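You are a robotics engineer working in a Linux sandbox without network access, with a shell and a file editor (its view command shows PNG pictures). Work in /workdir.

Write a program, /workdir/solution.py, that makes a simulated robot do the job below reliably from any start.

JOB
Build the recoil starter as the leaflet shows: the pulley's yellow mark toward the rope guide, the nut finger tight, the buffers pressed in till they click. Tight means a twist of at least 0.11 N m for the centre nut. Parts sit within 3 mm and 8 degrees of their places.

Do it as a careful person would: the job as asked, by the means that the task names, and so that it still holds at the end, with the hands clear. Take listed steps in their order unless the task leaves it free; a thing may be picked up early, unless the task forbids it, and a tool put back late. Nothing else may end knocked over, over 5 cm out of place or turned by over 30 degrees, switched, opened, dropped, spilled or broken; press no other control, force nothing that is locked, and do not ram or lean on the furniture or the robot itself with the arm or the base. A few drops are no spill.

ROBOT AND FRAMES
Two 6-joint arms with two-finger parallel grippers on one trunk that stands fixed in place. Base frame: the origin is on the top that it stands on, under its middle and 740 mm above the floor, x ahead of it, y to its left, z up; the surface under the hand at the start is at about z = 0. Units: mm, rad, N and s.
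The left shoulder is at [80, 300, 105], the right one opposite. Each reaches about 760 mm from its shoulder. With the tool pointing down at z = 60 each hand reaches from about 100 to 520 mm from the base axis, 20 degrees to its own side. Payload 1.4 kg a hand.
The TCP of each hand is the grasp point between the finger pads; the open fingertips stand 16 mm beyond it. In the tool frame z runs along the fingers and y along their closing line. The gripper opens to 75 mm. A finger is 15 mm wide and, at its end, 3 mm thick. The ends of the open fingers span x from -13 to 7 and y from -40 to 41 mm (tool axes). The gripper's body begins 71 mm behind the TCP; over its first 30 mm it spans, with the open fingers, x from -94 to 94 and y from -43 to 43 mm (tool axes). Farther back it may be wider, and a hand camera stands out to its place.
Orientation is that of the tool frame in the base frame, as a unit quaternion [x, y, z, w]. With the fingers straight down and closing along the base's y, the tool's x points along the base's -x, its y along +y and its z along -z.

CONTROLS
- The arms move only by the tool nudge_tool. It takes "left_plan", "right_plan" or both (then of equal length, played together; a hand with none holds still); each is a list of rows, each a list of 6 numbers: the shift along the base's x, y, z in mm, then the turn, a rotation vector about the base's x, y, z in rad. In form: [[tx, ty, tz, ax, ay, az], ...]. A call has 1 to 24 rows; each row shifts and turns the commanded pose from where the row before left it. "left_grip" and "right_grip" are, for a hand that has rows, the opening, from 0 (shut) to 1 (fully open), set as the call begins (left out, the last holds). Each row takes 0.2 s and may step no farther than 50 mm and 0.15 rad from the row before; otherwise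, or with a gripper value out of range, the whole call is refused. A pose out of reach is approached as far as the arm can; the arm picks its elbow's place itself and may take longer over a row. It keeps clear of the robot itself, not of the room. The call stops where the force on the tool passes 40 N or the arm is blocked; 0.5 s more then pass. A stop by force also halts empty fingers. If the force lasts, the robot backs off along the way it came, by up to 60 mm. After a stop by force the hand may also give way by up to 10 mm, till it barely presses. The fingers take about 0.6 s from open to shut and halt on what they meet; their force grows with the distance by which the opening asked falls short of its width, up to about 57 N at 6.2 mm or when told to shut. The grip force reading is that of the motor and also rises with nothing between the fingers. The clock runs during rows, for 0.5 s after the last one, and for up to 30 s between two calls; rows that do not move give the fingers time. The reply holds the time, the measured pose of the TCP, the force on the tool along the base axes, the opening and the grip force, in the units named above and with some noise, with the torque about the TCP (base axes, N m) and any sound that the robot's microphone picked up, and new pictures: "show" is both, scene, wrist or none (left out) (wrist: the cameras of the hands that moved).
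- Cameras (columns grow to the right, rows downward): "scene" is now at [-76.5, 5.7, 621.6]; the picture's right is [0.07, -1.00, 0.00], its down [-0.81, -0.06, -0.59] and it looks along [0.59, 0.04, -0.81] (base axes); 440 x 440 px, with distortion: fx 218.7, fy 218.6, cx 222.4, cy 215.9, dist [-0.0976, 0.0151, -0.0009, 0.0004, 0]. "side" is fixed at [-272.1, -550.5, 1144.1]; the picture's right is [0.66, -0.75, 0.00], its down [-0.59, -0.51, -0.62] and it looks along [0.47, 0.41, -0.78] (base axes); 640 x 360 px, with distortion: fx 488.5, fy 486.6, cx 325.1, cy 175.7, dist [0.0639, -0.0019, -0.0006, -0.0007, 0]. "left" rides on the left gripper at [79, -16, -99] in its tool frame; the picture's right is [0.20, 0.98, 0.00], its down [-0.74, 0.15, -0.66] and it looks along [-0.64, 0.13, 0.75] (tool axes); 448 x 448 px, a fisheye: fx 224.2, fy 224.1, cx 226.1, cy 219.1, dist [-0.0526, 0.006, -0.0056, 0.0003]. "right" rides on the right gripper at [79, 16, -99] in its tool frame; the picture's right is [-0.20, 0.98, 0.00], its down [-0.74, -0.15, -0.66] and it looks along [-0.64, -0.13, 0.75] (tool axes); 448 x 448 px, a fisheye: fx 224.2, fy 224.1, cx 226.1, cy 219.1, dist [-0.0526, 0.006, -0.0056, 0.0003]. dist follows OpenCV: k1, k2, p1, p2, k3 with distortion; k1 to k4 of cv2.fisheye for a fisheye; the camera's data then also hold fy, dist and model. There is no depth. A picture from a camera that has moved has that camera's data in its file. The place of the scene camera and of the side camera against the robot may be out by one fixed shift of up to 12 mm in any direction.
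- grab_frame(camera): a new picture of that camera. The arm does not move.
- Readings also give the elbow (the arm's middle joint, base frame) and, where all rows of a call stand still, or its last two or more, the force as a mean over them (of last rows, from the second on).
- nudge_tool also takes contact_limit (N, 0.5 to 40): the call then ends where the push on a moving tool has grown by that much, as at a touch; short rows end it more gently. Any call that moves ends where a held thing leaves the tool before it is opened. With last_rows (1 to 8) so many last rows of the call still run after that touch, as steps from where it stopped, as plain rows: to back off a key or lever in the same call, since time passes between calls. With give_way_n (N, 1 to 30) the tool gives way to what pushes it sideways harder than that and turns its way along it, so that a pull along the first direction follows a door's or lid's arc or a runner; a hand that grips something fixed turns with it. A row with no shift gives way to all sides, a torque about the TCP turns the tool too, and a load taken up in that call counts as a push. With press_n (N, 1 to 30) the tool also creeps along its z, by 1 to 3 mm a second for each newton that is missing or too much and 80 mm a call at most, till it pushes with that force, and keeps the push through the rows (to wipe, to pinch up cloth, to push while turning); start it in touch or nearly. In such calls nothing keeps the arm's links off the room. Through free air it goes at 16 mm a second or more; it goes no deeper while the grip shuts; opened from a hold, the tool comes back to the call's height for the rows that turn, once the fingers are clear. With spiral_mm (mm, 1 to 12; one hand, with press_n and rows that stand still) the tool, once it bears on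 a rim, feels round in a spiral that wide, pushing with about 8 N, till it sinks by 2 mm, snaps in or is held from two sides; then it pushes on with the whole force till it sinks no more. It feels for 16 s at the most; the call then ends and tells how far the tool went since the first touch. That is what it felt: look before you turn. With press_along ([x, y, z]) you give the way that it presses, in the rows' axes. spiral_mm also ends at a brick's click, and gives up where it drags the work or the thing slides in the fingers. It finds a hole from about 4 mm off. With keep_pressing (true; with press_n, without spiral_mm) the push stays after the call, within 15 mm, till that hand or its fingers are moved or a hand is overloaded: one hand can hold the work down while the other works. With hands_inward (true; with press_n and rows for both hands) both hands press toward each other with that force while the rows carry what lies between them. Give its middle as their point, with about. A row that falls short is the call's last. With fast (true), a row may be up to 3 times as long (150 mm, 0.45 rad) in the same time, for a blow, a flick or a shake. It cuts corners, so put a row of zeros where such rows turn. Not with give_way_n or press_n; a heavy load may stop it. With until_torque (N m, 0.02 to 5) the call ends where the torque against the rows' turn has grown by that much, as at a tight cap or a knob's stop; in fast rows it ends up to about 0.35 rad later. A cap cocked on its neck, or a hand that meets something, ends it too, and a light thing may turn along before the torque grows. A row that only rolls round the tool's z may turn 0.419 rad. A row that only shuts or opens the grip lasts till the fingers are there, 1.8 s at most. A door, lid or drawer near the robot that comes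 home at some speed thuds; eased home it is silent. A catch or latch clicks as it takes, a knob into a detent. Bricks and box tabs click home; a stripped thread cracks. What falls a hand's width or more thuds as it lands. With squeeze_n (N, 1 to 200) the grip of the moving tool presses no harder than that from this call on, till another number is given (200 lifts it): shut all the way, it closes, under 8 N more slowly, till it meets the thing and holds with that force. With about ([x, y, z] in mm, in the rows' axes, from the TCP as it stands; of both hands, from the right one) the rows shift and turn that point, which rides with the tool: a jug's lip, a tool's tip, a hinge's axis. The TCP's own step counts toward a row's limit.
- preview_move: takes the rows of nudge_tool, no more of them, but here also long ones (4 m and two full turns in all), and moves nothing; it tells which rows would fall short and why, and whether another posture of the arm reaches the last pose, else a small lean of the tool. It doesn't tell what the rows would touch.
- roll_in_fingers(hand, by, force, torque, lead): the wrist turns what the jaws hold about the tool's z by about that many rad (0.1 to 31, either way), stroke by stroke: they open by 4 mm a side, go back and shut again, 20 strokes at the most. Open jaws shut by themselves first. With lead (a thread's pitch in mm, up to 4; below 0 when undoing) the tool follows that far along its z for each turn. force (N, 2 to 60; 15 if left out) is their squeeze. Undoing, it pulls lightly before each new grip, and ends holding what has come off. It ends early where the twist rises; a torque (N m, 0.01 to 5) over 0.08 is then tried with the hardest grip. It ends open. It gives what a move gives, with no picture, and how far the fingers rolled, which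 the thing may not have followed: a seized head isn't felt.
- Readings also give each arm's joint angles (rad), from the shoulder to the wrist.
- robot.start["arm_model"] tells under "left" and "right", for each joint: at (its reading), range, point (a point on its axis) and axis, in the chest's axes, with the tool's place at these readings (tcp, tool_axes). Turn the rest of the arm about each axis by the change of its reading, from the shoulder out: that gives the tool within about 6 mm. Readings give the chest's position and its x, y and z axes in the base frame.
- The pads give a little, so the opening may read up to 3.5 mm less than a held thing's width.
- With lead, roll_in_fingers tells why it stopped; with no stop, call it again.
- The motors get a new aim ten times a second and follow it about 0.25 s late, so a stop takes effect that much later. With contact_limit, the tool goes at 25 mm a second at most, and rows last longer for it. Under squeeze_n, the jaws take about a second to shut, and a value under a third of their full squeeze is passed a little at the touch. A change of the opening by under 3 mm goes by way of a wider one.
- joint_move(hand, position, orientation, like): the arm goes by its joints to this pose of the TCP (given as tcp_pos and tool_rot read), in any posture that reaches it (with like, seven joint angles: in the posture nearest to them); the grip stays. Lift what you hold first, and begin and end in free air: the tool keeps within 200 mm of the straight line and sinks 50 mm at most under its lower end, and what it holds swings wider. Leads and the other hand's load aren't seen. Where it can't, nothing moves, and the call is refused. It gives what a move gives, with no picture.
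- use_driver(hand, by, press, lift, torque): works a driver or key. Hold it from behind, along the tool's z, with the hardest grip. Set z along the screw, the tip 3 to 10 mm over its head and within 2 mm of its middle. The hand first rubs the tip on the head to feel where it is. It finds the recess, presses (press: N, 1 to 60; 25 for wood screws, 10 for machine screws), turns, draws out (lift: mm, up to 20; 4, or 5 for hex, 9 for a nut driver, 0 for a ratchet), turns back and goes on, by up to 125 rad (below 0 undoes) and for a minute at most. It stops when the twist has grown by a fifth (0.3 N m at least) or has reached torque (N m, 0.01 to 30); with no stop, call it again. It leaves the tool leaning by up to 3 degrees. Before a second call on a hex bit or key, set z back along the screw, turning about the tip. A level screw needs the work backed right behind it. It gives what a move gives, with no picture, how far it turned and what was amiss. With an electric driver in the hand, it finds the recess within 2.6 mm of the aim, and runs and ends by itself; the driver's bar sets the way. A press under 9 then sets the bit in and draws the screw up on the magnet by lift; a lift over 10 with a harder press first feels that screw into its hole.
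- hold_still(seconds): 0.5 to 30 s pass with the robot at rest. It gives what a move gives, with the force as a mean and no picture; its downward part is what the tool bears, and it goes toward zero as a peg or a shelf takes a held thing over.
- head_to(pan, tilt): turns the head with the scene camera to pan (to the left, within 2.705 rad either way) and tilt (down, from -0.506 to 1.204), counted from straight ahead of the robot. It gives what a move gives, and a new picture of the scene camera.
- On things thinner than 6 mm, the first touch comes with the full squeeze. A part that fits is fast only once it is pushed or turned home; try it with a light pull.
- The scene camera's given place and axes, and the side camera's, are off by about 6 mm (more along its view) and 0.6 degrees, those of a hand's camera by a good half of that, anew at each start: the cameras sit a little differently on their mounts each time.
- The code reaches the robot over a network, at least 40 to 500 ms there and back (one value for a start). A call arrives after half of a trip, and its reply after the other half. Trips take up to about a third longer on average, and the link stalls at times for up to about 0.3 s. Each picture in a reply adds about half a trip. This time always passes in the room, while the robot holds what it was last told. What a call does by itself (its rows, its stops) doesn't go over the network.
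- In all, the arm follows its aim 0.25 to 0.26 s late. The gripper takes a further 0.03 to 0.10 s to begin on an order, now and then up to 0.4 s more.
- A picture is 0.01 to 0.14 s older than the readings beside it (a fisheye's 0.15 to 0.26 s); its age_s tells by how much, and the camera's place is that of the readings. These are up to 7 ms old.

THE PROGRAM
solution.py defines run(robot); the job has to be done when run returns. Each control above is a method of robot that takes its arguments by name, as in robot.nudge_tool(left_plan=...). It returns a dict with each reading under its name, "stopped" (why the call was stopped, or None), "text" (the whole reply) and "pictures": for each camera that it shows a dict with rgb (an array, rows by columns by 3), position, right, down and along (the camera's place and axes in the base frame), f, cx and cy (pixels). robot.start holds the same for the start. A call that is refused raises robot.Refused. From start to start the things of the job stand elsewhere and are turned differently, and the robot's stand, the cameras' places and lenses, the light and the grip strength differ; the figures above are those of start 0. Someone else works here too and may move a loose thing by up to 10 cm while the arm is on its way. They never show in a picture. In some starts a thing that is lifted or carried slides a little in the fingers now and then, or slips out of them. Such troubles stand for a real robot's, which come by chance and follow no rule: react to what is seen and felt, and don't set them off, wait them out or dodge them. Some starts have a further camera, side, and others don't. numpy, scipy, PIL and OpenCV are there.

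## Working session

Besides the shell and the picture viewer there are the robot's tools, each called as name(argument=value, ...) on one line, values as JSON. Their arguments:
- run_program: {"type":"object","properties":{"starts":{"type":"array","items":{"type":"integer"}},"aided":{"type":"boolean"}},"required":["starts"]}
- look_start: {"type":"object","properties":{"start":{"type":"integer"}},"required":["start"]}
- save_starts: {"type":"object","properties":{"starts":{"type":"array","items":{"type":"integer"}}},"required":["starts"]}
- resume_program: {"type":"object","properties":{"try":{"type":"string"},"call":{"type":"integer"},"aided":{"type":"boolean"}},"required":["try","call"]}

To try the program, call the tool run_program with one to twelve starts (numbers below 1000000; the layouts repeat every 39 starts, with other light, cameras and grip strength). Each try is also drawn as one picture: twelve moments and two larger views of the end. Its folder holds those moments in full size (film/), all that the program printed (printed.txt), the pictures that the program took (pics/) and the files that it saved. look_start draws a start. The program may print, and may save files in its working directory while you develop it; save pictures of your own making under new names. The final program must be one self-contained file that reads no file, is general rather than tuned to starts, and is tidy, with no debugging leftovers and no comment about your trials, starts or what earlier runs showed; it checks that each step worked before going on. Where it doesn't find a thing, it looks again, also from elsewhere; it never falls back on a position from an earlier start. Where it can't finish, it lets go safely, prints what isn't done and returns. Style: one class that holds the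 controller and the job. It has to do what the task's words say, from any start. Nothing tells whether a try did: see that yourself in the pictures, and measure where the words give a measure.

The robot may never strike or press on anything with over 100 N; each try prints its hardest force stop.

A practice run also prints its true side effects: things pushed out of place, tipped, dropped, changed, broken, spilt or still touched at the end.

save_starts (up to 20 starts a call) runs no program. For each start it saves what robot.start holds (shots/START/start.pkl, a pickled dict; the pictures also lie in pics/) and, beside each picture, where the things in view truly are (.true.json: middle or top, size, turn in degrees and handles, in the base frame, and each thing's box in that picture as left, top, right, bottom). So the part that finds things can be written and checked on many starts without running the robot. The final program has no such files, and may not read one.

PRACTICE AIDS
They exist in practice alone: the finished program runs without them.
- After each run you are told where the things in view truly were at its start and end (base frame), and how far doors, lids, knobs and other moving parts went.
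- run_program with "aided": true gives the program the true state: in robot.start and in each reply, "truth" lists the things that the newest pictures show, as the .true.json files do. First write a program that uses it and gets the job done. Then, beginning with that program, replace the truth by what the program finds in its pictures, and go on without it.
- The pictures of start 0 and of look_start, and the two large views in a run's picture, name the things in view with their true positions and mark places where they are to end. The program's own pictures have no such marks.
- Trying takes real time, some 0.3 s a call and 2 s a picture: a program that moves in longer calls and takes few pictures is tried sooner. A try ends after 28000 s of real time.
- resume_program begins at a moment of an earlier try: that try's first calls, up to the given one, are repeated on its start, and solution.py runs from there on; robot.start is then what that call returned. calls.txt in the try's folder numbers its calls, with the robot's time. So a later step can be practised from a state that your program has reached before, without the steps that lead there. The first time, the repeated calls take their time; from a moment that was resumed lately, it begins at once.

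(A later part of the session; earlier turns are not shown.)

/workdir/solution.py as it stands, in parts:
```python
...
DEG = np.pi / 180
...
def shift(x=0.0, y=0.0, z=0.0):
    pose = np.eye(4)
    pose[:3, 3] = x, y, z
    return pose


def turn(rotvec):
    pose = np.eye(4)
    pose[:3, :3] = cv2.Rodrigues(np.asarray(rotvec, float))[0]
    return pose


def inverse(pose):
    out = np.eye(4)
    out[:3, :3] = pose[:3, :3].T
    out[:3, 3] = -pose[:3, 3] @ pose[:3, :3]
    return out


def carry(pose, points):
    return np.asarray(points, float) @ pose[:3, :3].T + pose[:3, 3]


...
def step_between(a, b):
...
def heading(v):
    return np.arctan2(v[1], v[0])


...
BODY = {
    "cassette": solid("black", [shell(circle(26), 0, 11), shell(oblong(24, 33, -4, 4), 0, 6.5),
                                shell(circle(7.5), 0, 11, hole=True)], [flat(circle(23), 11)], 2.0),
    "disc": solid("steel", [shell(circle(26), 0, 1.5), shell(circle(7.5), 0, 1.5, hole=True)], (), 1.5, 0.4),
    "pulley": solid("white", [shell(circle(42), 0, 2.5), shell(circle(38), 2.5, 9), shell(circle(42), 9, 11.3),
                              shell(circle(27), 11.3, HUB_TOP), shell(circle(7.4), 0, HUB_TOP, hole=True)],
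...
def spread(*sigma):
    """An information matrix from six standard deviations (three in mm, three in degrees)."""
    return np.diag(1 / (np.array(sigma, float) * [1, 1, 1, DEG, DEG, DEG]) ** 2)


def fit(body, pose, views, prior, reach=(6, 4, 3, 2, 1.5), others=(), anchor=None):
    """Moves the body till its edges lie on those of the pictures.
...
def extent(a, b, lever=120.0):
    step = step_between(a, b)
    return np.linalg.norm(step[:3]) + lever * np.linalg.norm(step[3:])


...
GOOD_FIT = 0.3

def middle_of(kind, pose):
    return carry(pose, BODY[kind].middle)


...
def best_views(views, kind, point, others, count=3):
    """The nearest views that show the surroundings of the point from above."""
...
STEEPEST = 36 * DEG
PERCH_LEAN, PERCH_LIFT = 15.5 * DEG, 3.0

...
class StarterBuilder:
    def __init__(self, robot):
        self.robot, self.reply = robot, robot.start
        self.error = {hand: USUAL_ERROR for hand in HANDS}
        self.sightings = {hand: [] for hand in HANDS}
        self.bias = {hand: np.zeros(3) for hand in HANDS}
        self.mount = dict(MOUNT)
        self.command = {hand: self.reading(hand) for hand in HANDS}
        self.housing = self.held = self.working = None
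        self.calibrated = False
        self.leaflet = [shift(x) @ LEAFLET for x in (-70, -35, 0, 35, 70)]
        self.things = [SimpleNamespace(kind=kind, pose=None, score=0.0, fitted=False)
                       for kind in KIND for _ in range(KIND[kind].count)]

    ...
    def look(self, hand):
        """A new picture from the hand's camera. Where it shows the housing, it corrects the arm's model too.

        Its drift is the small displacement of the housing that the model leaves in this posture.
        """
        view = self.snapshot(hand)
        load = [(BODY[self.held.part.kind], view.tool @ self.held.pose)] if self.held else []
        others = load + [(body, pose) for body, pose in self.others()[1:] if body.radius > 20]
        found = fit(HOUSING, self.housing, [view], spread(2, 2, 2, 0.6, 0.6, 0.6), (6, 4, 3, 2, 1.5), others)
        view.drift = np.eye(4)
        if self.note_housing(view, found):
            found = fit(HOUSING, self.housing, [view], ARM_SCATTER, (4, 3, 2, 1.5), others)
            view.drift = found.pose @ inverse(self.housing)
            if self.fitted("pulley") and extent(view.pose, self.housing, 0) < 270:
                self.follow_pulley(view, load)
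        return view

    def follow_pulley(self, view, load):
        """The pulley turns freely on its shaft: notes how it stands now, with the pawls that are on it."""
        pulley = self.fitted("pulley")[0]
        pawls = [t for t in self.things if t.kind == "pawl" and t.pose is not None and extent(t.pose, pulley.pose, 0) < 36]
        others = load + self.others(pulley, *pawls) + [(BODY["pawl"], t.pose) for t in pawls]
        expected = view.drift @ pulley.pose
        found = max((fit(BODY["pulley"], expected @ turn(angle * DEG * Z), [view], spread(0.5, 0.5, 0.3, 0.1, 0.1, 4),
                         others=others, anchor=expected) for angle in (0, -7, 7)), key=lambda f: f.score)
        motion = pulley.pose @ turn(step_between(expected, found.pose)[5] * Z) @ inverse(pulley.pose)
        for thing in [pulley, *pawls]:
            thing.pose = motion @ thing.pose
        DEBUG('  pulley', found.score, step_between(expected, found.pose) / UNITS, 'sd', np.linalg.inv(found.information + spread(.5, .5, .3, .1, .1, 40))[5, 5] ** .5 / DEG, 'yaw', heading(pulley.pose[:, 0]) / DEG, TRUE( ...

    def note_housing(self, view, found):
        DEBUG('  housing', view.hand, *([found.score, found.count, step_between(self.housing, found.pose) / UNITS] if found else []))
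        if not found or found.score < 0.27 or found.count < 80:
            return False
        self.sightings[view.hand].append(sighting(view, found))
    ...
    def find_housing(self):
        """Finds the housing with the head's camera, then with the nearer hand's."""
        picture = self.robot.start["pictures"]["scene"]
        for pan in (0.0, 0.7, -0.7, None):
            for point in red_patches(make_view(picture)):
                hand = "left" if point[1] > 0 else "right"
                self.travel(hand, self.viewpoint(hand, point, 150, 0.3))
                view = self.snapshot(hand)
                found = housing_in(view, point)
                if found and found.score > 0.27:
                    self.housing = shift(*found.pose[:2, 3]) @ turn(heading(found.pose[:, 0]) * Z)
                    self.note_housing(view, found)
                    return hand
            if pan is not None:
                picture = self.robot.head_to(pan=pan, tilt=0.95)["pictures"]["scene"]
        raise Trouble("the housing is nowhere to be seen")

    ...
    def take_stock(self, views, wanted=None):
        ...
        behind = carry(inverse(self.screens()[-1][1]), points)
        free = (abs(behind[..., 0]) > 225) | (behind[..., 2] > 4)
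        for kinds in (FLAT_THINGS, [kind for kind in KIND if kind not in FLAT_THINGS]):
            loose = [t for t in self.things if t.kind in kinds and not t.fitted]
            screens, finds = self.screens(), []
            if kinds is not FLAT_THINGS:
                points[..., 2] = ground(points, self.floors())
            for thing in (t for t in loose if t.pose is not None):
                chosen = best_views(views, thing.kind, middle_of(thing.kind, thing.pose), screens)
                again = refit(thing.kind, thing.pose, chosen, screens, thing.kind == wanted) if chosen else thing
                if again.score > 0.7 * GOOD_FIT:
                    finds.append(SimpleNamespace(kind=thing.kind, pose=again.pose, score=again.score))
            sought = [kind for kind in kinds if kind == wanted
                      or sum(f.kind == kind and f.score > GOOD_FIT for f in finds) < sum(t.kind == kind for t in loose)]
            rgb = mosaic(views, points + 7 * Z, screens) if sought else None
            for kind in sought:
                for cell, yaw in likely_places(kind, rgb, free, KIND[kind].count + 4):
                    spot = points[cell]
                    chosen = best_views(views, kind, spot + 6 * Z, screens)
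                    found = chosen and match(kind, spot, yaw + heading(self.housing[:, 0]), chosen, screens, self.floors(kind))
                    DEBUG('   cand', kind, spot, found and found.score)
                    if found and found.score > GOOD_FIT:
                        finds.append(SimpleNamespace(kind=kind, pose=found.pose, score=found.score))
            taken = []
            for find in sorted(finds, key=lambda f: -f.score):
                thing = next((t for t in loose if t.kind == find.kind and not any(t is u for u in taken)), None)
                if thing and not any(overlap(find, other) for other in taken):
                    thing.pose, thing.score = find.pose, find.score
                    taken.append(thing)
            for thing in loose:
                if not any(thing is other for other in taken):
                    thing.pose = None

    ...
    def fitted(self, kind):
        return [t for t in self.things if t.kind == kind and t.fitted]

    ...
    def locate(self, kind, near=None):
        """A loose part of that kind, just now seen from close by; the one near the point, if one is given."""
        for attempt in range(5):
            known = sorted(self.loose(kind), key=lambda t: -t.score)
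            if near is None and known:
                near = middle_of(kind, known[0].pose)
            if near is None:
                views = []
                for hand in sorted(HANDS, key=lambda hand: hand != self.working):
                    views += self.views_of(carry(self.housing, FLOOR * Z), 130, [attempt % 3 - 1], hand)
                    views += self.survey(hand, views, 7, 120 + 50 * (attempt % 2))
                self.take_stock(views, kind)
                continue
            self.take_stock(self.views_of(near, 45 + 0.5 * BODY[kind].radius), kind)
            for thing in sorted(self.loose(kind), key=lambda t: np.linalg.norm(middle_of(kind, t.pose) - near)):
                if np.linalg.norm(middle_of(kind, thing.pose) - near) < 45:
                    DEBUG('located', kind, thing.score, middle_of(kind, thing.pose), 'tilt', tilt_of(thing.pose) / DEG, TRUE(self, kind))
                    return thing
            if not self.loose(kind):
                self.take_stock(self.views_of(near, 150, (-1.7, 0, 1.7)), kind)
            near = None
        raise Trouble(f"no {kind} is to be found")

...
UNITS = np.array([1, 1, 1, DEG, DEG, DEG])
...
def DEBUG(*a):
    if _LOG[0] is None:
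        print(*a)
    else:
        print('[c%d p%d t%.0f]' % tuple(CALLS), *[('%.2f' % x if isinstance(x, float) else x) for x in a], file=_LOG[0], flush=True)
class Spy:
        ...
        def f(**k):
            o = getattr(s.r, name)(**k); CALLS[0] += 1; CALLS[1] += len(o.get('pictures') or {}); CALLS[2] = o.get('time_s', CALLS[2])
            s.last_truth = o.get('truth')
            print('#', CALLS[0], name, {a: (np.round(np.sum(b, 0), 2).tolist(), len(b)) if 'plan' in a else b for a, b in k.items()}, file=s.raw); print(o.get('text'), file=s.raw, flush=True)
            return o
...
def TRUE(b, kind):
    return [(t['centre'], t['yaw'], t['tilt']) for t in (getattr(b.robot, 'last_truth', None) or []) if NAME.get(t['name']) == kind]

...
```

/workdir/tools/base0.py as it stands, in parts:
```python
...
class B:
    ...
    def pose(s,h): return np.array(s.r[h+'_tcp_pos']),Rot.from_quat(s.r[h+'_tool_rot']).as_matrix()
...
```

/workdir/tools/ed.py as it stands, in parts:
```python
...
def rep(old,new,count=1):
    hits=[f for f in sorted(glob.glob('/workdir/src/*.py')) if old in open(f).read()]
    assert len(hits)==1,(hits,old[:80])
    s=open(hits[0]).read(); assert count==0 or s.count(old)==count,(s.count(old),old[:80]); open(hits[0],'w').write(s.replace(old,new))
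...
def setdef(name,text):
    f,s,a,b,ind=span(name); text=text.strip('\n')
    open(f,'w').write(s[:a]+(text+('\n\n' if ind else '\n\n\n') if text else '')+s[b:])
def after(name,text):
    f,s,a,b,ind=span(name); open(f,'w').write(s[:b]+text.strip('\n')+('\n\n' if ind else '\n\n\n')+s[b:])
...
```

```bash
cd /workdir; cat tools/ed.py tools/dev.py tools/rv.py; cat lg rw py
```

```text
import re,glob
def rep(old,new,count=1):
    hits=[f for f in sorted(glob.glob('/workdir/src/*.py')) if old in open(f).read()]
    assert len(hits)==1,(hits,old[:80])
    s=open(hits[0]).read(); assert count==0 or s.count(old)==count,(s.count(old),old[:80]); open(hits[0],'w').write(s.replace(old,new))
def span(name):
    for f in sorted(glob.glob('/workdir/src/*.py')):
        s=open(f).read(); m=re.search(r'^( *)def '+name+r'\(',s,re.M)
        if m:
            e=re.compile(r'^ {0,%d}[^ \n]'%len(m.group(1)),re.M).search(s,m.end())
            return f,s,m.start(),e.start() if e else len(s),len(m.group(1))
    raise KeyError(name)
def setdef(name,text):
    f,s,a,b,ind=span(name); text=text.strip('\n')
    open(f,'w').write(s[:a]+(text+('\n\n' if ind else '\n\n\n') if text else '')+s[b:])
def after(name,text):
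    f,s,a,b,ind=span(name); open(f,'w').write(s[:b]+text.strip('\n')+('\n\n' if ind else '\n\n\n')+s[b:])
if __name__=='__main__':
    import sys
    for n in sys.argv[1:]:
        f,s,a,b,_=span(n); print(s[a:b].rstrip()+'\n')
import sys,glob,pickle,os
sys.path.insert(0,'/workdir/tools')
_src=''.join(open(f).read() for f in sorted(glob.glob('/workdir/src/[a-y]_*.py'))); open('/tmp/allsrc.py','w').write(_src); exec(compile(_src,'/tmp/allsrc.py','exec'))
exec(open('/workdir/tools/debug_head.py').read())
import cam
from cam import save,lab
def overlay(view,body,pose,half=None,n=300,others=(),extra=()):
    c=pixels(view,carry(pose,body.middle))
    if half is None: half=max(12,1.15*np.abs(pixels(view,carry(pose,body.corners))-c).max())
    s=n/(2*half); M=np.array([[s,0,n/2-s*c[0]],[0,s,n/2-s*c[1]]])
    im=cv2.warpAffine(view.rgb,M,(n,n),flags=cv2.INTER_CUBIC)
    im=np.ascontiguousarray((255*(im/255.)**0.75).astype(np.uint8))
    for b,p in [(body,pose)]+list(extra):
        e=b.edges[outline(view,b,p,others)]
        for u in pixels(view,carry(p,e[:,0])): cv2.circle(im,tuple(np.int32((u*s+M[:,2])*16)),10,(0,255,255),-1,cv2.LINE_AA,4)
    return im
def ringfit(body,poses,views,key=None,reach=2):
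    G={}
    for v,pose in zip(views,poses):
        i=outline(v,body,pose); e=body.edges[i]
        if len(e)<4: continue
        uv,nm,g=drawn(v,e,pose); off,cl=edge_offsets(v,uv,nm,reach,body.colour); g=g@pose[:3,:3]
        for ee,gg,o,c,pt in zip(e,g,off,cl,body.painted[i]):
            out=unit((ee[2]+ee[3])*[1,1,0]) if not pt else ee[3]
            k=(key(ee[0]) if key else round(float(np.hypot(*ee[0,:2])),0),'side' if abs(ee[1,2])>0.3 else str(round(ee[0,2],1)),'paint' if pt else '')
            G.setdefault(k,[]).append((gg@out,gg[2],o,c))
    for k in sorted(G):
        a=np.array(G[k]); w=a[:,3].copy()
        if len(a)<8: continue
        for it in range(8):
            H=a[:,:2].T@(a[:,:2]*w[:,None])+np.eye(2)*0.5; x=np.linalg.solve(H,a[:,:2].T@(a[:,2]*w)); r=a[:,2]-a[:,:2]@x; w=a[:,3]/(1+(r/0.6)**2)
        print('  ',k,len(a),'out,z',x,'clear %.2f med %.2f'%(a[:,3].mean(),np.median(abs(r))))
from dev import *
from PIL import Image
def rdir(run,start): return '/workdir/runs/%03d_start%d'%(run,start)
def views(run,start,lo=0,hi=10**9):
    d=rdir(run,start); out=[]; f=open(d+'/views.pkl','rb')
    files=sorted([p for p in glob.glob(d+'/pics/*.png') if '_left' in p or '_right' in p],key=lambda p:int(os.path.basename(p).split('_')[0]))
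    while True:
        try: out.append(SimpleNamespace(**pickle.load(f)))
        except EOFError: break
    files=files[len(files)-len(out):]; out=[v for v in out if lo<=v.call<=hi]
    for v in out:
        v.rgb=np.array(Image.open(files[v.n]).convert('RGB')); del v.png
        v.blockers=[(FINGER[s],v.tool@shift(y=s*v.gap/2)) for s in(-1,1)]
    return out
def state(run,start,call=None):
    fs=sorted(glob.glob(rdir(run,start)+'/ck_*'),key=lambda p:int(p.split('ck_')[1].split('_')[0]))
    if call is not None: fs=[p for p in fs if int(p.split('ck_')[1].split('_')[0])<=call] or fs[:1]
    from fake import Fake
    b=StarterBuilder(Fake(start%39)); vars(b).update(pickle.load(open(fs[-1],'rb'))['state']); return b
#!/bin/bash
# ./lg RUN START [from-call]
grep -v 'cand\|  housing' /workdir/runs/$(printf %03d $1)_start$2/log.txt | awk -v c=${3:-0} '{n=substr($1,3)+0; if (n>=c) print}' | sed 's/array//g; s/np.float64//g; s/  */ /g; s/, /,/g; s/\.0\b//g; s/ p[0-9]* t[0-9]*\]/]/' | cut -c1-${W:-170}
#!/bin/bash
# ./rw RUN START hand from to
python3 - "$@" <<'P'
import sys,re
r,s,h,a,b=sys.argv[1:6]
for blk in open('/workdir/runs/%03d_start%s/raw.txt'%(int(r),s)).read().split('# ')[1:]:
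    L=blk.strip().split('\n'); n=int(L[0].split()[0])
    if int(a)<=n<=int(b):
        o='right' if h=='left' else 'left'
        print(' '.join(l for l in L if not re.match(r'(%s_|chest|head|time_s|.*_joint|.*_elbow|.*tool_rot)'%o,l)).replace(h+'_','').replace('nudge_tool ','').replace(', ',',')[:330])
P
#!/bin/bash
cd /workdir; OMP_NUM_THREADS=1 OPENBLAS_NUM_THREADS=1 PYTHONPATH=$PYTHONPATH:/workdir/tools exec python3 "$@"
```

View /workdir/start0/pics/000_scene.png

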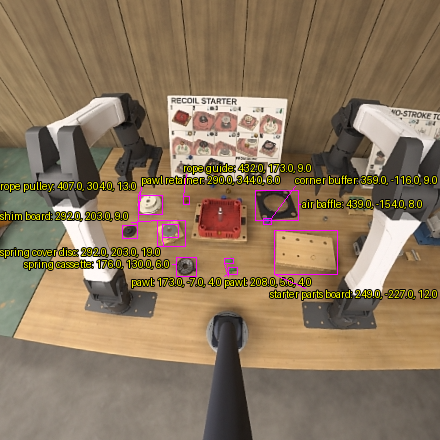

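```bash
cd /workdir; ls runs/021_start0 runs/021_start0/film; ls v | head -50; cat shots/0/pics/000_scene.true.json | head -c 3000
```

```text
runs/021_start0:
calls.txt
ck_328_628.0.pkl
ck_427_794.5.pkl
film
film.png
log.txt
pics
printed.txt
raw.txt
solution.py
views.pkl

runs/021_start0/film:
00_358s.png
01_378s.png
02_423s.png
03_447s.png
04_498s.png
05_525s.png
06_583s.png
07_616s.png
08_683s.png
09_720s.png
10_799s.png
11_799s.png
a.png
b.png
log.txt
o1.txt
o2.txt
rep.txt
{"time_s": 0.0, "things": [{"name": "spring cassette", "centre": [176.0, 130.0, 6.0], "size": [59.0, 52.0, 11.0], "yaw": -106.0, "tilt": 0, "foot_top_z": [0.0, 11.0], "box": [176, 257, 196, 276]}, {"name": "spring cover disc", "centre": [292.0, 203.0, 19.0], "size": [52.0, 52.0, 2.0], "yaw": -60.0, "tilt": 0, "foot_top_z": [18.0, 20.0], "box": [162, 224, 178, 237]}, {"name": "rope pulley", "centre": [407.0, 304.0, 13.0], "size": [84.0, 84.0, 26.0], "yaw": 180.0, "tilt": 0, "foot_top_z": [0.0, 26.0], "box": [138, 195, 162, 214]}, {"name": "pawl", "centre": [208.0, 5.0, 4.0], "size": [12.0, 24.0, 17.0], "yaw": -99.0, "tilt": 90, "foot_top_z": [-3.0, 12.0], "box": [224, 258, 233, 263]}, {"name": "pawl", "centre": [173.0, -7.0, 4.0], "size": [12.0, 24.0, 17.0], "yaw": 96.0, "tilt": 90, "foot_top_z": [-3.0, 12.0], "box": [228, 267, 237, 274]}, {"name": "friction bush", "centre": [490.0, 20.0, 5.0], "size": [20.0, 20.0, 9.0], "yaw": 124.0, "tilt": 0, "foot_top_z": [0.0, 9.0]}, {"name": "pawl retainer", "centre": [290.0, 344.0, 6.0], "size": [48.0, 48.0, 11.0], "yaw": 61.0, "tilt": 0, "foot_top_z": [0.0, 11.0], "box": [122, 225, 137, 238]}, {"name": "rope guide", "centre": [432.0, 173.0, 9.0], "size": [20.0, 15.0, 18.0], "yaw": -143.0, "tilt": 0, "foot_top_z": [0.0, 18.0], "box": [183, 196, 189, 204]}, {"name":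 "air baffle", "centre": [439.0, -154.0, 8.0], "size": [132.0, 132.0, 15.0], "yaw": -81.0, "tilt": 0, "foot_top_z": [0.0, 15.0], "box": [255, 190, 298, 220]}, {"name": "centre nut", "centre": [380.0, -323.0, 6.0], "size": [14.0, 16.0, 12.0], "yaw": -130.0, "tilt": 0, "foot_top_z": [0.0, 12.0]}, {"name": "corner buffer", "centre": [443.0, 36.0, 11.0], "size": [19.0, 19.0, 21.0], "yaw": 110.0, "tilt": 0, "foot_top_z": [0.0, 21.0]}, {"name": "corner buffer", "centre": [359.0, -116.0, 9.0], "size": [19.0, 19.0, 21.0], "yaw": -29.0, "tilt": 90, "foot_top_z": [-4.0, 23.0], "box": [263, 218, 271, 224]}, {"name": "corner buffer", "centre": [508.0, 82.0, 11.0], "size": [19.0, 19.0, 21.0], "yaw": 66.0, "tilt": 0, "foot_top_z": [0.0, 21.0]}, {"name": "corner buffer", "centre": [433.0, -21.0, 11.0], "size": [19.0, 19.0, 21.0], "yaw": 104.0, "tilt": 0, "foot_top_z": [0.0, 21.0]}, {"name": "shim board", "centre": [292.0, 203.0, 9.0], "size": [72.0, 72.0, 18.0], "yaw": -60.0, "tilt": 0, "foot_top_z": [0.0, 18.0], "box": [157, 220, 185, 246]}, {"name": "starter parts board", "centre": [249.0, -227.0, 12.0], "size": [180.0, 112.0, 24.0], "yaw": -95.0, "tilt": 0, "foot_top_z": [0.0, 24.0], "box": [274, 230, 337, 274]}]}
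```

View /workdir/runs/021_start0/film.png

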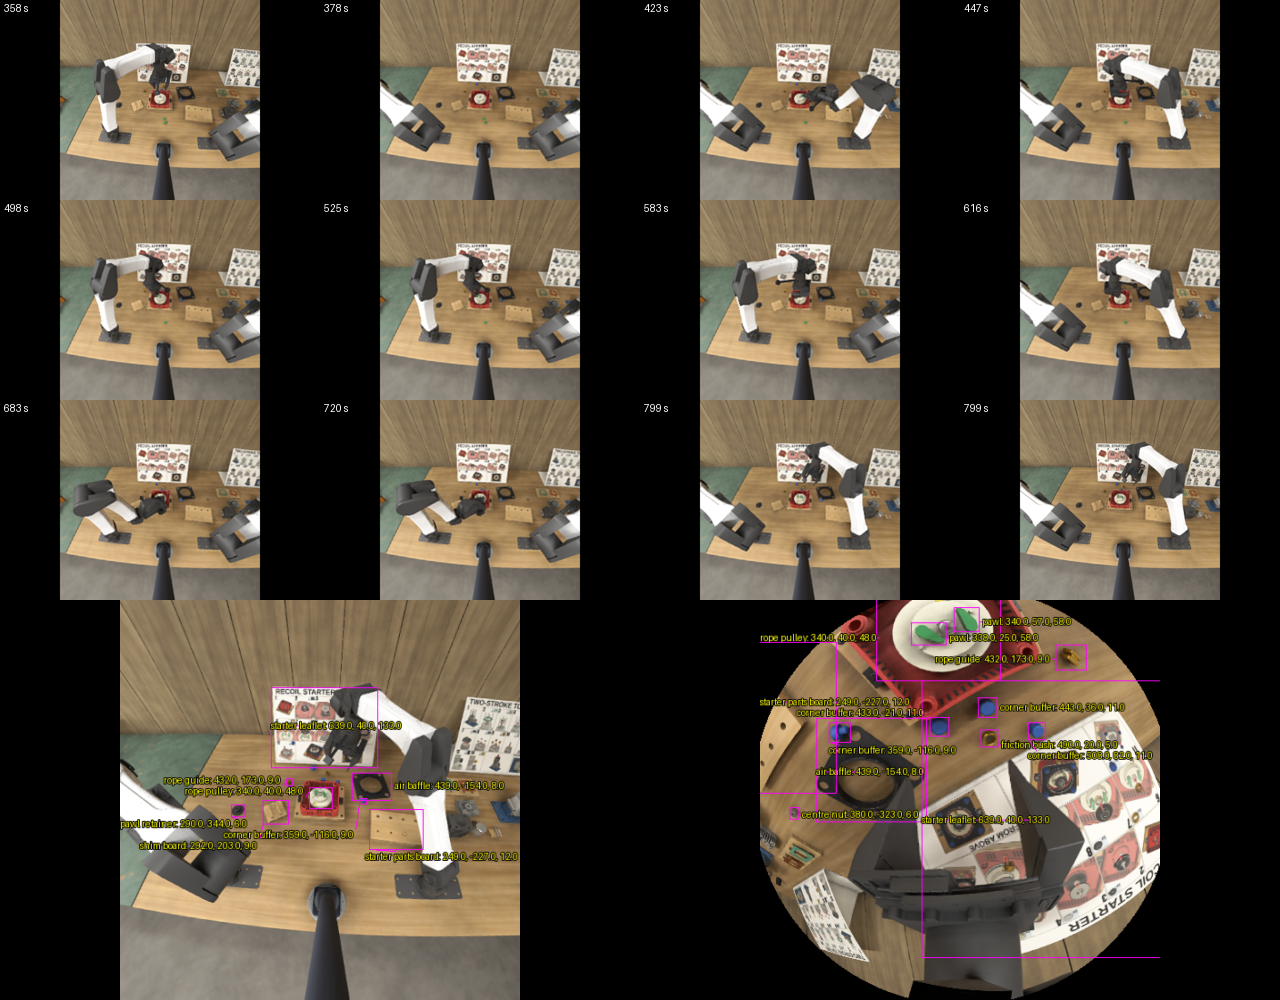

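```bash
cd /workdir; W=170 ./lg 21 0 | grep -v 'lower\|pulley 0' | head -90
```

```text
[c170] resumed 357.70
[c174] located pawl 0.66 [221.56 1.85 4.1 ] tilt 90.82 [([208,5,4],-99,90),([173,-7,4],96,90)]
[c174] plan pawl 13.61 [('r',0,'b',1,[-12,-4,14],20),('r',2,'p',1,[73,27,-82],13),('l',2,'p',14,[0,0,-80],36.5),('l',12,'p',14,[0,0,83],36.5),('r',12,'p',15,[12,0,-1],36.
[c179] hover 0.59 94 [ 0.97 0.11 -0. -0.02 0.04 0.52]
[c183] gripped 7.90 38.90 [-0.71 -0.46 0.39 -0.13 0.46 -0.17]
[c187] in hand 0.53 64 [-0.43 -0.06 -0.14 0.04 0.36 -0.13] gap 7.90
[c189] in hand 0.59 63 [ 0.13 0. 0.04 -0.24 0.35 0.52] gap 7.90
[c198] insert pawl 0.00 0.00 3.54
[c204] insert pawl 1.30 0.00 2.83
[c206] in hand 0.51 63 [-0.03 -0.08 -0.03 0.09 0.21 -0.26] gap 7.90
[c214] insert pawl -0.65 1.13 -0.73
[c222] located pawl 0.66 [356.59 13.93 57.86] tilt 0.03 [([342,18,58],-145,0),([173,-7,4],96,90)]
[c222] misfit pawl [ -0. -0. -0. -0.01 -0.03 -56. ]
[c222] plan pawl 8.79 [('l',0,'b',14,[0,0,-84],36.5),('l',12,'p',14,[0,0,78],36.5),('r',12,'p',15,[12,-1,-5],36.5),('r',1,'s',15,[8,9,49],36.5)]
[c227] hover 0.62 51 [-0.66 0.65 0.01 0.01 0.01 2.55]
[c231] gripped 23.70 33.10 [-0.93 -0.37 0.16 -0.51 0.4 0.07]
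[c235] in hand 0.60 67 [ 0.47 -0.21 0.22 0.18 -0.29 -1.14] gap 23.70
[c240] insert pawl 0.00 0.00 7.99
[c247] insert pawl 1.30 0.00 7.96
[c249] in hand 0.58 67 [ 0.01 -0.07 0. -0.08 -0.08 -0.29] gap 23.70
[c253] insert pawl -0.65 1.13 7.76
[c259] insert pawl -0.65 -1.13 7.65
[c261] in hand 0.58 67 [-0.04 -0.06 -0. -0.07 -0.13 -0.36] gap 23.70
[c265] insert pawl 0.65 1.13 7.78
[c273] insert pawl -1.30 0.00 0.08
[c280] located pawl 0.78 [350.23 57.72 57.09] tilt 0.32 [([336,63,58],32,0),([173,-7,4],96,90)]
[c280] misfit pawl [ -1.76 -1.43 -0.72 0.04 -0.35 -56.43]
[c280] plan pawl 10.40 [('l',0,'b',13,[-3,-11,73],32.5),('l',12,'p',13,[-3,-12,73],36.5),('r',12,'p',15,[12,-1,-5],36.5),('r',1,'s',15,[8,9,50],36.5)]
[c283] hover 0.69 52 [ 0.37 1.16 0. -0.01 0.01 -0.14]
[c287] gripped 24.10 32.70 [ 0.14 0.27 0.57 -0.78 0.72 0.25]
[c290] in hand 0.62 68 [-0.48 -0.03 -0.12 -0.12 0.5 0.6 ] gap 24.10
[c298] insert pawl 0.00 0.00 -1.54
[c305] located pawl 0.78 [351.98 59.12 57.84] tilt 0.05 [([337,63,58],36,0),([173,-7,4],96,90)]
[c305] misfit pawl [ -0. 0. -0. -0.01 -0.03 -56. ]
[c305] plan pawl 4.28 [('r',0,'b',15,[12,-1,-5],36.5),('r',1,'s',15,[8,9,50],36.5)]
[c310] hover 0.63 53 [ 0.51 0.06 -0.02 -0.01 -0.01 1.12]
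[c314] gripped 23.70 33.70 [-0.6 0.05 -2.08 -0.26 -0.37 0.02]
[c317] in hand 0.22 67 [ 0.31 -0.06 0.06 0.29 0.13 -0.44] gap 23.70
[c325] insert pawl 0.00 0.00 -0.62
[c328] located pawl 0.78 [349.82 53.81 57.84] tilt 0.13 [([335,58,58],90,0),([173,-7,4],96,90)]
[c328] misfit pawl [-0. 0. -0. 0. -0. 0.]
[c328] CK cpu 17
[c332] located pawl 0.64 [186.81 -9.52 5.34] tilt 89.90 [([335,58,58],90,0),([173,-7,4],96,90)]
[c332] plan pawl 10.62 [('l',0,'b',1,[-15,4,-13],20),('l',10,'p',1,[74,19,-85],13),('r',10,'p',10,[0,0,-89],36.5),('r',1,'s',10,[0,0,52],36.5)]
[c336] hover 0.63 89 [-0.85 1.13 -0.04 0.01 0.06 -1.4 ]
[c340] gripped 8.00 42.70 [-0.41 0.48 -0.08 -0.35 0.91 0.39]
[c343] in hand 0.56 75 [0.41 0.17 0.08 0.19 0.59 0.74] gap 8.00
[c345] in hand 0.48 37 [ 0.1 0.25 -0.04 -0.07 -0.27 -0.23] gap 8.00
[c351] insert pawl 0.00 0.00 4.27
[c359] insert pawl 1.30 0.00 4.05
[c361] in hand 0.50 27 [-0.06 0.05 -0.01 -0.07 -0. -0.15] gap 8.00
[c366] insert pawl -0.65 1.13 2.33
[c371] insert pawl -0.65 -1.13 5.09
[c373] in hand 0.50 45 [-0.06 0.09 -0.01 -0.02 -0.03 -0.06] gap 8.00
[c378] insert pawl 0.65 1.13 4.82
[c389] insert pawl -1.30 0.00 -0.34
[c397] located pawl 0.65 [345.23 15.63 60.65] tilt 14.47 [([338,58,58],79,0),([331,19,61],111,14)]
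[c397] misfit pawl [ 0.91 -0.66 2.18 -14.64 13. -147.57]
[c397] plan pawl 5.10 [('r',0,'b',10,[-7,13,-92],36.5),('r',1,'s',10,[0,0,41],36.5)]
[c401] hover 0.72 72 [-1.44 -0.67 0.62 0.01 -0.01 -0.2 ]
[c405] gripped 22.90 33.20 [ 0.34 -0.12 0.31 0.02 0.08 0.19]
[c409] in hand 0.19 60 [ 0.21 0.01 0.07 -0.02 -0.01 0.14] gap 22.80
[c413] insert pawl 0.00 0.00 4.08
[c420] insert pawl 1.30 0.00 -10.08
[c427] located pawl 0.65 [352.17 11.86 43.44] tilt 69.05 [([340,57,58],73,0),([338,25,58],-83,0)]
[c427] misfit pawl [-0.03 -0.19 -0.2 0. 0. -0. ]
[c427] CK cpu 26
[c429] located bush 0.44 [504.29 14.86 5.09] tilt 0.23 [([490,20,5],124,0)]
[c429] plan bush inf []
```

```bash
cd /workdir; cat > /tmp/e.py <<'E'
from ed import *
after('tilt_of','''
def levelled(pose, z):
    return shift(*pose[:2, 3], z) @ turn(heading(pose[:, 0]) * Z)
''')
rep('self.housing = shift(*found.pose[:2, 3]) @ turn(heading(found.pose[:, 0]) * Z)','self.housing = levelled(found.pose, 0)')
setdef('follow_pulley','''
    def follow_pulley(self, view, load):
        """The pulley turns freely on its shaft: notes how it stands now, with the pawls that are on it."""
        pulley = self.fitted("pulley")[0]
        pawls = [t for t in self.things if t.kind == "pawl" and t.pose is not None and extent(t.pose, pulley.pose, 0) < 36
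                 and not (self.held and t is self.held.part)]
        others = load + self.others(pulley, *pawls) + [(BODY["pawl"], t.pose) for t in pawls]
        expected = view.drift @ pulley.pose
        found = max((fit(BODY["pulley"], expected @ turn(angle * DEG * Z), [view], spread(0.7, 0.7, 0.15, 0.1, 0.1, 4),
                         others=others, anchor=expected) for angle in (0, -7, 7)), key=lambda f: f.score)
        if found.score > 0.7 * GOOD_FIT:
            now = levelled(inverse(view.drift) @ found.pose, pulley.pose[2, 3])
            for pawl in pawls:
                pawl.pose = now @ inverse(pulley.pose) @ pawl.pose
            pulley.pose = now
        DEBUG('  pulley', found.score, step_between(self.housing, pulley.pose) / UNITS, 'sd', np.linalg.inv(found.information + spread(.5, .5, .3, .1, .1, 40))[5, 5] ** .5 / DEG, TRUE(self, 'pulley'))
''')
after('middle_of','''
def top_of(kind, pose):
    return np.r_[middle_of(kind, pose)[:2], carry(pose, BODY[kind].corners)[:, 2].max()]
''')
rep('''best_views(views, thing.kind, middle_of(thing.kind, thing.pose), screens)''','''best_views(views, thing.kind, top_of(thing.kind, thing.pose), screens)''')
rep('''SimpleNamespace(kind=thing.kind, pose=again.pose, score=again.score)''','''SimpleNamespace(kind=thing.kind, pose=again.pose, score=again.score, fresh=bool(chosen))''')
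rep('''SimpleNamespace(kind=kind, pose=found.pose, score=found.score)''','''SimpleNamespace(kind=kind, pose=found.pose, score=found.score, fresh=True)''')
rep('''thing.pose, thing.score = find.pose, find.score''','''vars(thing).update(vars(find))''')
rep('''pose=None, score=0.0, fitted=False)''','''pose=None, score=0.0, fresh=False, fitted=False)''')
rep('''if np.linalg.norm(middle_of(kind, thing.pose) - near) < 45:''','''if thing.fresh and np.linalg.norm(middle_of(kind, thing.pose) - near) < 45:''')
rep('PERCH_LEAN, PERCH_LIFT = 15.5 * DEG, 3.0','PERCH_LEAN, PERCH_LIFT = 13.5 * DEG, 3.0')
E
./py /tmp/e.py; diff <(sed -n '/def insert/,/def release/p' runs/017_start0/solution.py) <(sed -n '/def insert/,/def release/p' runs/020_start0/solution.py) | head -70; grep -n 'PERCH_L' runs/01[4-9]_start0/solution.py runs/020_start0/solution.py | head; for r in 17 18 19 20; do echo run $r; W=120 ./lg $r 0 | grep 'lower\|insert\|located' | head -12; done
```

```text
1,2c1,2
<     def insert(self, way, entry, slack=1.5, offsets=()):
<         """Lowers the held part into its seat, trying beside it where it is held up."""
---
>     def insert(self, way, slack):
>         """Lowers the held part into its place, trying beside it where it is held up. Gives the tool's pose there."""
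4,10c4,15
<         self.travel(hand, shift(z=entry + 8) @ way.target @ inverse(self.held.pose))
<         way.target, height = self.check_hold().drift @ way.target, entry
<         for x, y, yaw in [(0, 0, 0), *offsets]:
<             goal = way.target @ shift(x, y) @ turn(yaw * DEG * Z) @ inverse(self.held.pose)
<             self.settle(hand, shift(z=height + 2.5) @ goal, 0.5, 4)
<             height = self.lower(hand, goal)
<             DEBUG('insert', kind, (x, y, yaw), height)
---
>         height = KIND[kind].entry + KIND[kind].drop - (way.target - way.rest)[2, 3]
>         if tilt_of(way.target) > 0.2:
>             self.travel(hand, shift(z=60) @ way.target @ inverse(self.held.pose))
>             self.check_hold()
>         self.travel(hand, shift(z=height + 12) @ way.target @ inverse(self.held.pose))
>         target = self.check_hold().drift @ way.target
>         for x, y in FEELERS:
>             goal = shift(x, y) @ target @ inverse(self.held.pose)
>             self.descend(hand, goal, (height + 7, height + 2.5), 0.6)
>             height = self.lower(hand, goal, height + 2.5)
>             DEBUG('insert', kind, x, y, height)
>             self.move(hand, shift(z=height + (1 if height < slack else 9)) @ goal, stride=6)
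12,14c17,18
<                 return goal
<             self.move(hand, shift(z=height + 2.5) @ goal, stride=4)
<         raise Trouble(f"the {kind} does not go into its seat")
---
>                 return shift(z=height) @ goal
>         raise Trouble(f"the {kind} does not go into its place")
16,124c20
< import pickle, time, traceback, glob, os
< np.set_printoptions(precision=2, suppress=True, linewidth=200)
< UNITS = np.array([1, 1, 1, DEG, DEG, DEG])
< CALLS = [0, 0, 0.0]
< _LOG = [None]
< NAME={'spring cassette':'cassette','spring cover disc':'disc','rope pulley':'pulley','pawl':'pawl','friction bush':'bush','pawl retainer':'retainer','centre nut':'nut','rope guide':'guide','air baffle':'baffle','corner buffer':'buffer','shim board':'shim board','starter parts board':'parts board'}
< def DEBUG(*a):
<     if _LOG[0] is None:
<         print(*a)
<     else:
<         print('[c%d p%d t%.0f]' % tuple(CALLS), *[('%.2f' % x if isinstance(x, float) else x) for x in a], file=_LOG[0], flush=True)
< class Spy:
<     def __init__(s, robot):
<         s.r = robot; s.start = robot.start; s.Refused = robot.Refused; s.last_truth = robot.start.get('truth'); _LOG[0] = open('log.txt', 'w'); s.raw = open('raw.txt', 'w')
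<     def __getattr__(s, name):
<         def f(**k):
<             o = getattr(s.r, name)(**k); CALLS[0] += 1; CALLS[1] += len(o.get('pictures') or {}); CALLS[2] = o.get('time_s', CALLS[2])
<             s.last_truth = o.get('truth')
<             print('#', CALLS[0], name, {a: (np.round(np.sum(b, 0), 2).tolist(), len(b)) if 'plan' in a else b for a, b in k.items()}, file=s.raw); print(o.get('text'), file=s.raw, flush=True)
<             return o
<         return f
< def pack(v):
<     d = {k: x for k, x in vars(v).items() if k not in ('blockers', 'rgb')}; d['png'] = cv2.imencode('.png', v.rgb)[1]; return d
< def unpack(d):
<     v = SimpleNamespace(**d); v.rgb = cv2.imdecode(v.png, 1); del v.png
<     v.blockers = [(FINGER[side], v.tool @ shift(y=side * v.gap / 2)) for side in (-1, 1)]; return v
< def CK(b, tag=''):
<     state = {k: x for k, x in vars(b).items() if k not in ('robot', 'reply', 'snapshot', 'views')}
<     pickle.dump(dict(state=state, calls=list(CALLS)), open('ck_%d_%.1f.pkl' % (CALLS[0], CALLS[2]), 'wb'))
<     return 'CK %s cpu %.0f' % (tag, time.process_time())
< def begin(robot):
<     """A spied builder; on a resumed run, with the state of the newest checkpoint of that moment."""
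<     R = Spy(robot); t = robot.start['time_s']; b = StarterBuilder(R)
<     if t > 0:
<         import base64, zlib; f = min(SAVED, key=lambda k: abs(k - t)); S = pickle.loads(zlib.decompress(base64.b64decode(SAVED[f])))
runs/020_start0/solution.py:929:PERCH_LEAN, PERCH_LIFT = 14.5 * DEG, 3.3
runs/020_start0/solution.py:984:        return eased(tools, np.pi / 2 - PERCH_LEAN, carry(pose, -5 * Z), PERCH_LIFT / PERCH_LEAN)
run 17
[c174] located pawl 0.67 [221.5 1.81 4.08] tilt 90.62 [([208,5,4],-99,90),([173,-7,4],96,90)]
[c193] lower -6.00 [ 0.97 1.15 -4.03 0.19 -0.21 0.24] [-0.5,0.1,0] None
[c193] insert pawl (0,0,0) -4.03
run 18
[c174] located pawl 0.63 [221.82 1.77 3.49] tilt 90.18 [([208,5,4],-99,90),([173,-7,4],96,90)]
[c196] lower -5.42 [ 1.31 0.36 -1.19 0.62 -0.97 0.07] [0,-0.2,1.4] None
[c197] lower -6.00 [ 1.4 0.35 -1.49 0.77 -1.01 0.07] [-0.1,0.7,0.8] None
[c197] insert pawl (0,0,0) -1.49
[c223] lower -0.86 [0.94 0.03 0.84 0.18 0.04 0.03] [1.3,-1.1,0.1] None
[c224] lower -6.00 [ 0.53 -0.17 0.33 -0.01 -0.21 -0.11] [0.3,-0.4,4] None
[c224] insert pawl (0,0,0) 0.33
[c232] located pawl 0.58 [185.59 -9.12 4.88] tilt 90.31 [([346,24,66],124,180),([173,-7,4],96,90)]
run 19
run 20
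[c174] located pawl 0.65 [221.58 1.75 3.8 ] tilt 91.70 [([208,5,4],-99,90),([173,-7,4],96,90)]
[c192] lower -1.63 [ 1.79 1.45 1.9 0.45 -0.68 0.04] [1,1.1,0.7] None
[c193] lower -6.53 [ 1.45 1.56 -1.66 0.56 -0.88 0.06] [0.7,-0.2,1] None
[c194] lower -9.53 [ 1.67 1.38 -1.93 0.92 -1.42 0.06] [-0.4,-0.7,1.9] None
[c195] lower -12.53 [ 1.9 1.68 -2.37 1.09 -1.98 0.12] [0.1,0.5,0.5] None
[c195] insert pawl 0.00 0.00 -2.37
[c203] located pawl 0.67 [356.02 14.24 58.48] tilt 0.17 [([343,18,58],-143,0),([173,-7,4],96,90)]
[c217] lower 1.50 [0.14 0.79 8.2 0.42 0. 0.16] [0.6,0.6,3.7] None
[c218] lower -1.50 [ 0.48 0.66 8.04 0.46 -0.11 0.05] [-0.4,1.4,4.4] None
[c218] insert pawl 0.00 0.00 8.04
[c223] lower 0.54 [ 0.37 0.52 7.94 0.5 -0.35 -0.05] [0.6,0.9,4.9] None
[c224] lower -2.46 [ 0.24 0.87 7.74 0.98 -0.65 0.05] [-1.4,0.5,4.7] None
```

```bash
cd /workdir; W=150 ./lg 21 0 186 | head -32 | cut -c1-130; echo; W=130 ./lg 21 0 378 | head -12
```

```text
[c187] pulley 0.61 [-0.63 -0.45 -0.44 -0.01 0.01 -0.91] sd 0.37 yaw -90.11 [([340,40,48],-90,0)]
[c187] in hand 0.53 64 [-0.43 -0.06 -0.14 0.04 0.36 -0.13] gap 7.90
[c189] pulley 0.57 [-0.72 -0.47 -0.61 -0.02 0.03 0.13] sd 0.38 yaw -89.98 [([340,40,48],-90,0)]
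[c189] in hand 0.59 63 [ 0.13 0. 0.04 -0.24 0.35 0.52] gap 7.90
[c196] lower 0.34 [ 0.56 0.49 3.88 0.75 -0.5 0.16] [0.2,0,1.4] None
[c197] lower -3.84 [ 1.4 1.11 3.64 1.21 -1.23 0.19] [-0.3,0,2] None
[c198] lower -6.84 [ 2.36 2.12 3.54 1.51 -1.92 0.18] [-0.1,0.7,2.8] None
[c198] insert pawl 0.00 0.00 3.54
[c202] lower -0.31 [ 1.68 1.23 3.19 0.48 -0.25 0.14] [-0.7,0.5,1] None
[c203] lower -3.80 [ 1.96 1.46 3.01 0.84 -1.05 0.08] [-0.4,0.2,1.5] None
[c204] lower -6.80 [ 2.52 1.57 2.83 1.21 -1.23 0.19] [-1.3,-0.6,2] None
[c204] insert pawl 1.30 0.00 2.83
[c206] pulley 0.58 [-0.8 -0.22 -0.57 -0.02 0.04 -0.13] sd 0.37 yaw -90.10 [([340,40,48],-90,0)]
[c206] in hand 0.51 63 [-0.03 -0.08 -0.03 0.09 0.21 -0.26] gap 7.90
[c212] lower 0.81 [ 0.43 0.42 3.66 0.23 -0.55 -0.07] [0.6,-0.3,1.3] None
[c213] lower -2.19 [ 1.08 0.72 2.44 0.46 -0.88 -0.12] [0,-0.4,0.6] None
[c214] lower -4.93 [ 1.75 0.72 -0.73 0.55 -0.83 -0.24] [0.6,-0.4,1.3] None
[c214] insert pawl -0.65 1.13 -0.73
[c220] pulley 0.64 [-1.3 -0.78 -0.24 -0. -0.01 -5.77] sd 0.41 yaw -95.88 [([340,40,48],-96,0)]
[c222] pulley 0.54 [-1. -0.95 -0.3 -0.03 -0.01 0.43] sd 0.58 yaw -95.45 [([340,40,48],-96,0)]
[c222] located pawl 0.66 [356.59 13.93 57.86] tilt 0.03 [([342,18,58],-145,0),([173,-7,4],96,90)]
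[c222] misfit pawl [ -0. -0. -0. -0.01 -0.03 -56. ]
[c222] plan pawl 8.79 [('l',0,'b',14,[0,0,-84],36.5),('l',12,'p',14,[0,0,78],36.5),('r',12,'p',15,[12,-1,-5],36.5),('r',1,'s',15,[
[c227] pulley 0.63 [-0.83 -0.6 0. 0. -0.01 -0.82] sd 0.46 yaw -96.27 [([340,40,48],-96,0)]
[c227] hover 0.62 51 [-0.66 0.65 0.01 0.01 0.01 2.55]
[c231] gripped 23.70 33.10 [-0.93 -0.37 0.16 -0.51 0.4 0.07]
[c235] pulley 0.64 [-1.23 -1.01 -0.26 0.01 -0.03 0.26] sd 0.36 yaw -96.01 [([340,40,48],-96,0)]
[c235] in hand 0.60 67 [ 0.47 -0.21 0.22 0.18 -0.29 -1.14] gap 23.70
[c239] lower 1.50 [-0.32 0.89 8.03 -0.09 -0.83 0.19] [0.9,-0.1,5.1] None
[c240] lower -8.50 [-0.9 -0.14 7.99 -0.51 -1. 0.06] [1.3,0.2,10.3] None
[c240] insert pawl 0.00 0.00 7.99
[c246] lower 0.49 [-0.77 0.13 8.06 -0.42 -0.61 0.17] [1.1,-1.2,5.4] None

[c378] lower -3.00 [ 1.18 -1.79 4.82 -1.24 -0.47 -0.4 ] [-0.4,-0.6,-0.1] None
[c378] insert pawl 0.65 1.13 4.82
[c386] lower 0.50 [ 0.85 -1.49 3.61 -0.27 0.42 -0.42] [1.2,0.2,1.1] None
[c387] lower -3.41 [-0.12 -1.58 0.19 -0.3 0.24 -0.47] [0.1,0.7,1.3] None
[c388] lower -5.91 [ 0.39 -1.31 -0.15 -0.74 0.04 -0.29] [-0.6,-0.4,0.7] None
[c389] lower -8.91 [ 1.18 -1.96 -0.34 -1.12 -0.29 -0.27] [0.8,-0.4,0.8] None
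[c389] insert pawl -1.30 0.00 -0.34
[c395] pulley 0.58 [-1.17 0.27 -0.06 -0.01 -0.01 -5.88] sd 0.40 yaw -105.08 [([340,40,48],-105,0)]
[c397] pulley 0.60 [-1.19 -0.3 -0.26 -0.01 0.02 0.03] sd 0.43 yaw -105.01 [([340,40,48],-105,0)]
[c397] located pawl 0.65 [345.23 15.63 60.65] tilt 14.47 [([338,58,58],79,0),([331,19,61],111,14)]
[c397] misfit pawl [ 0.91 -0.66 2.18 -14.64 13. -147.57]
[c397] plan pawl 5.10 [('r',0,'b',10,[-7,13,-92],36.5),('r',1,'s',10,[0,0,41],36.5)]
```

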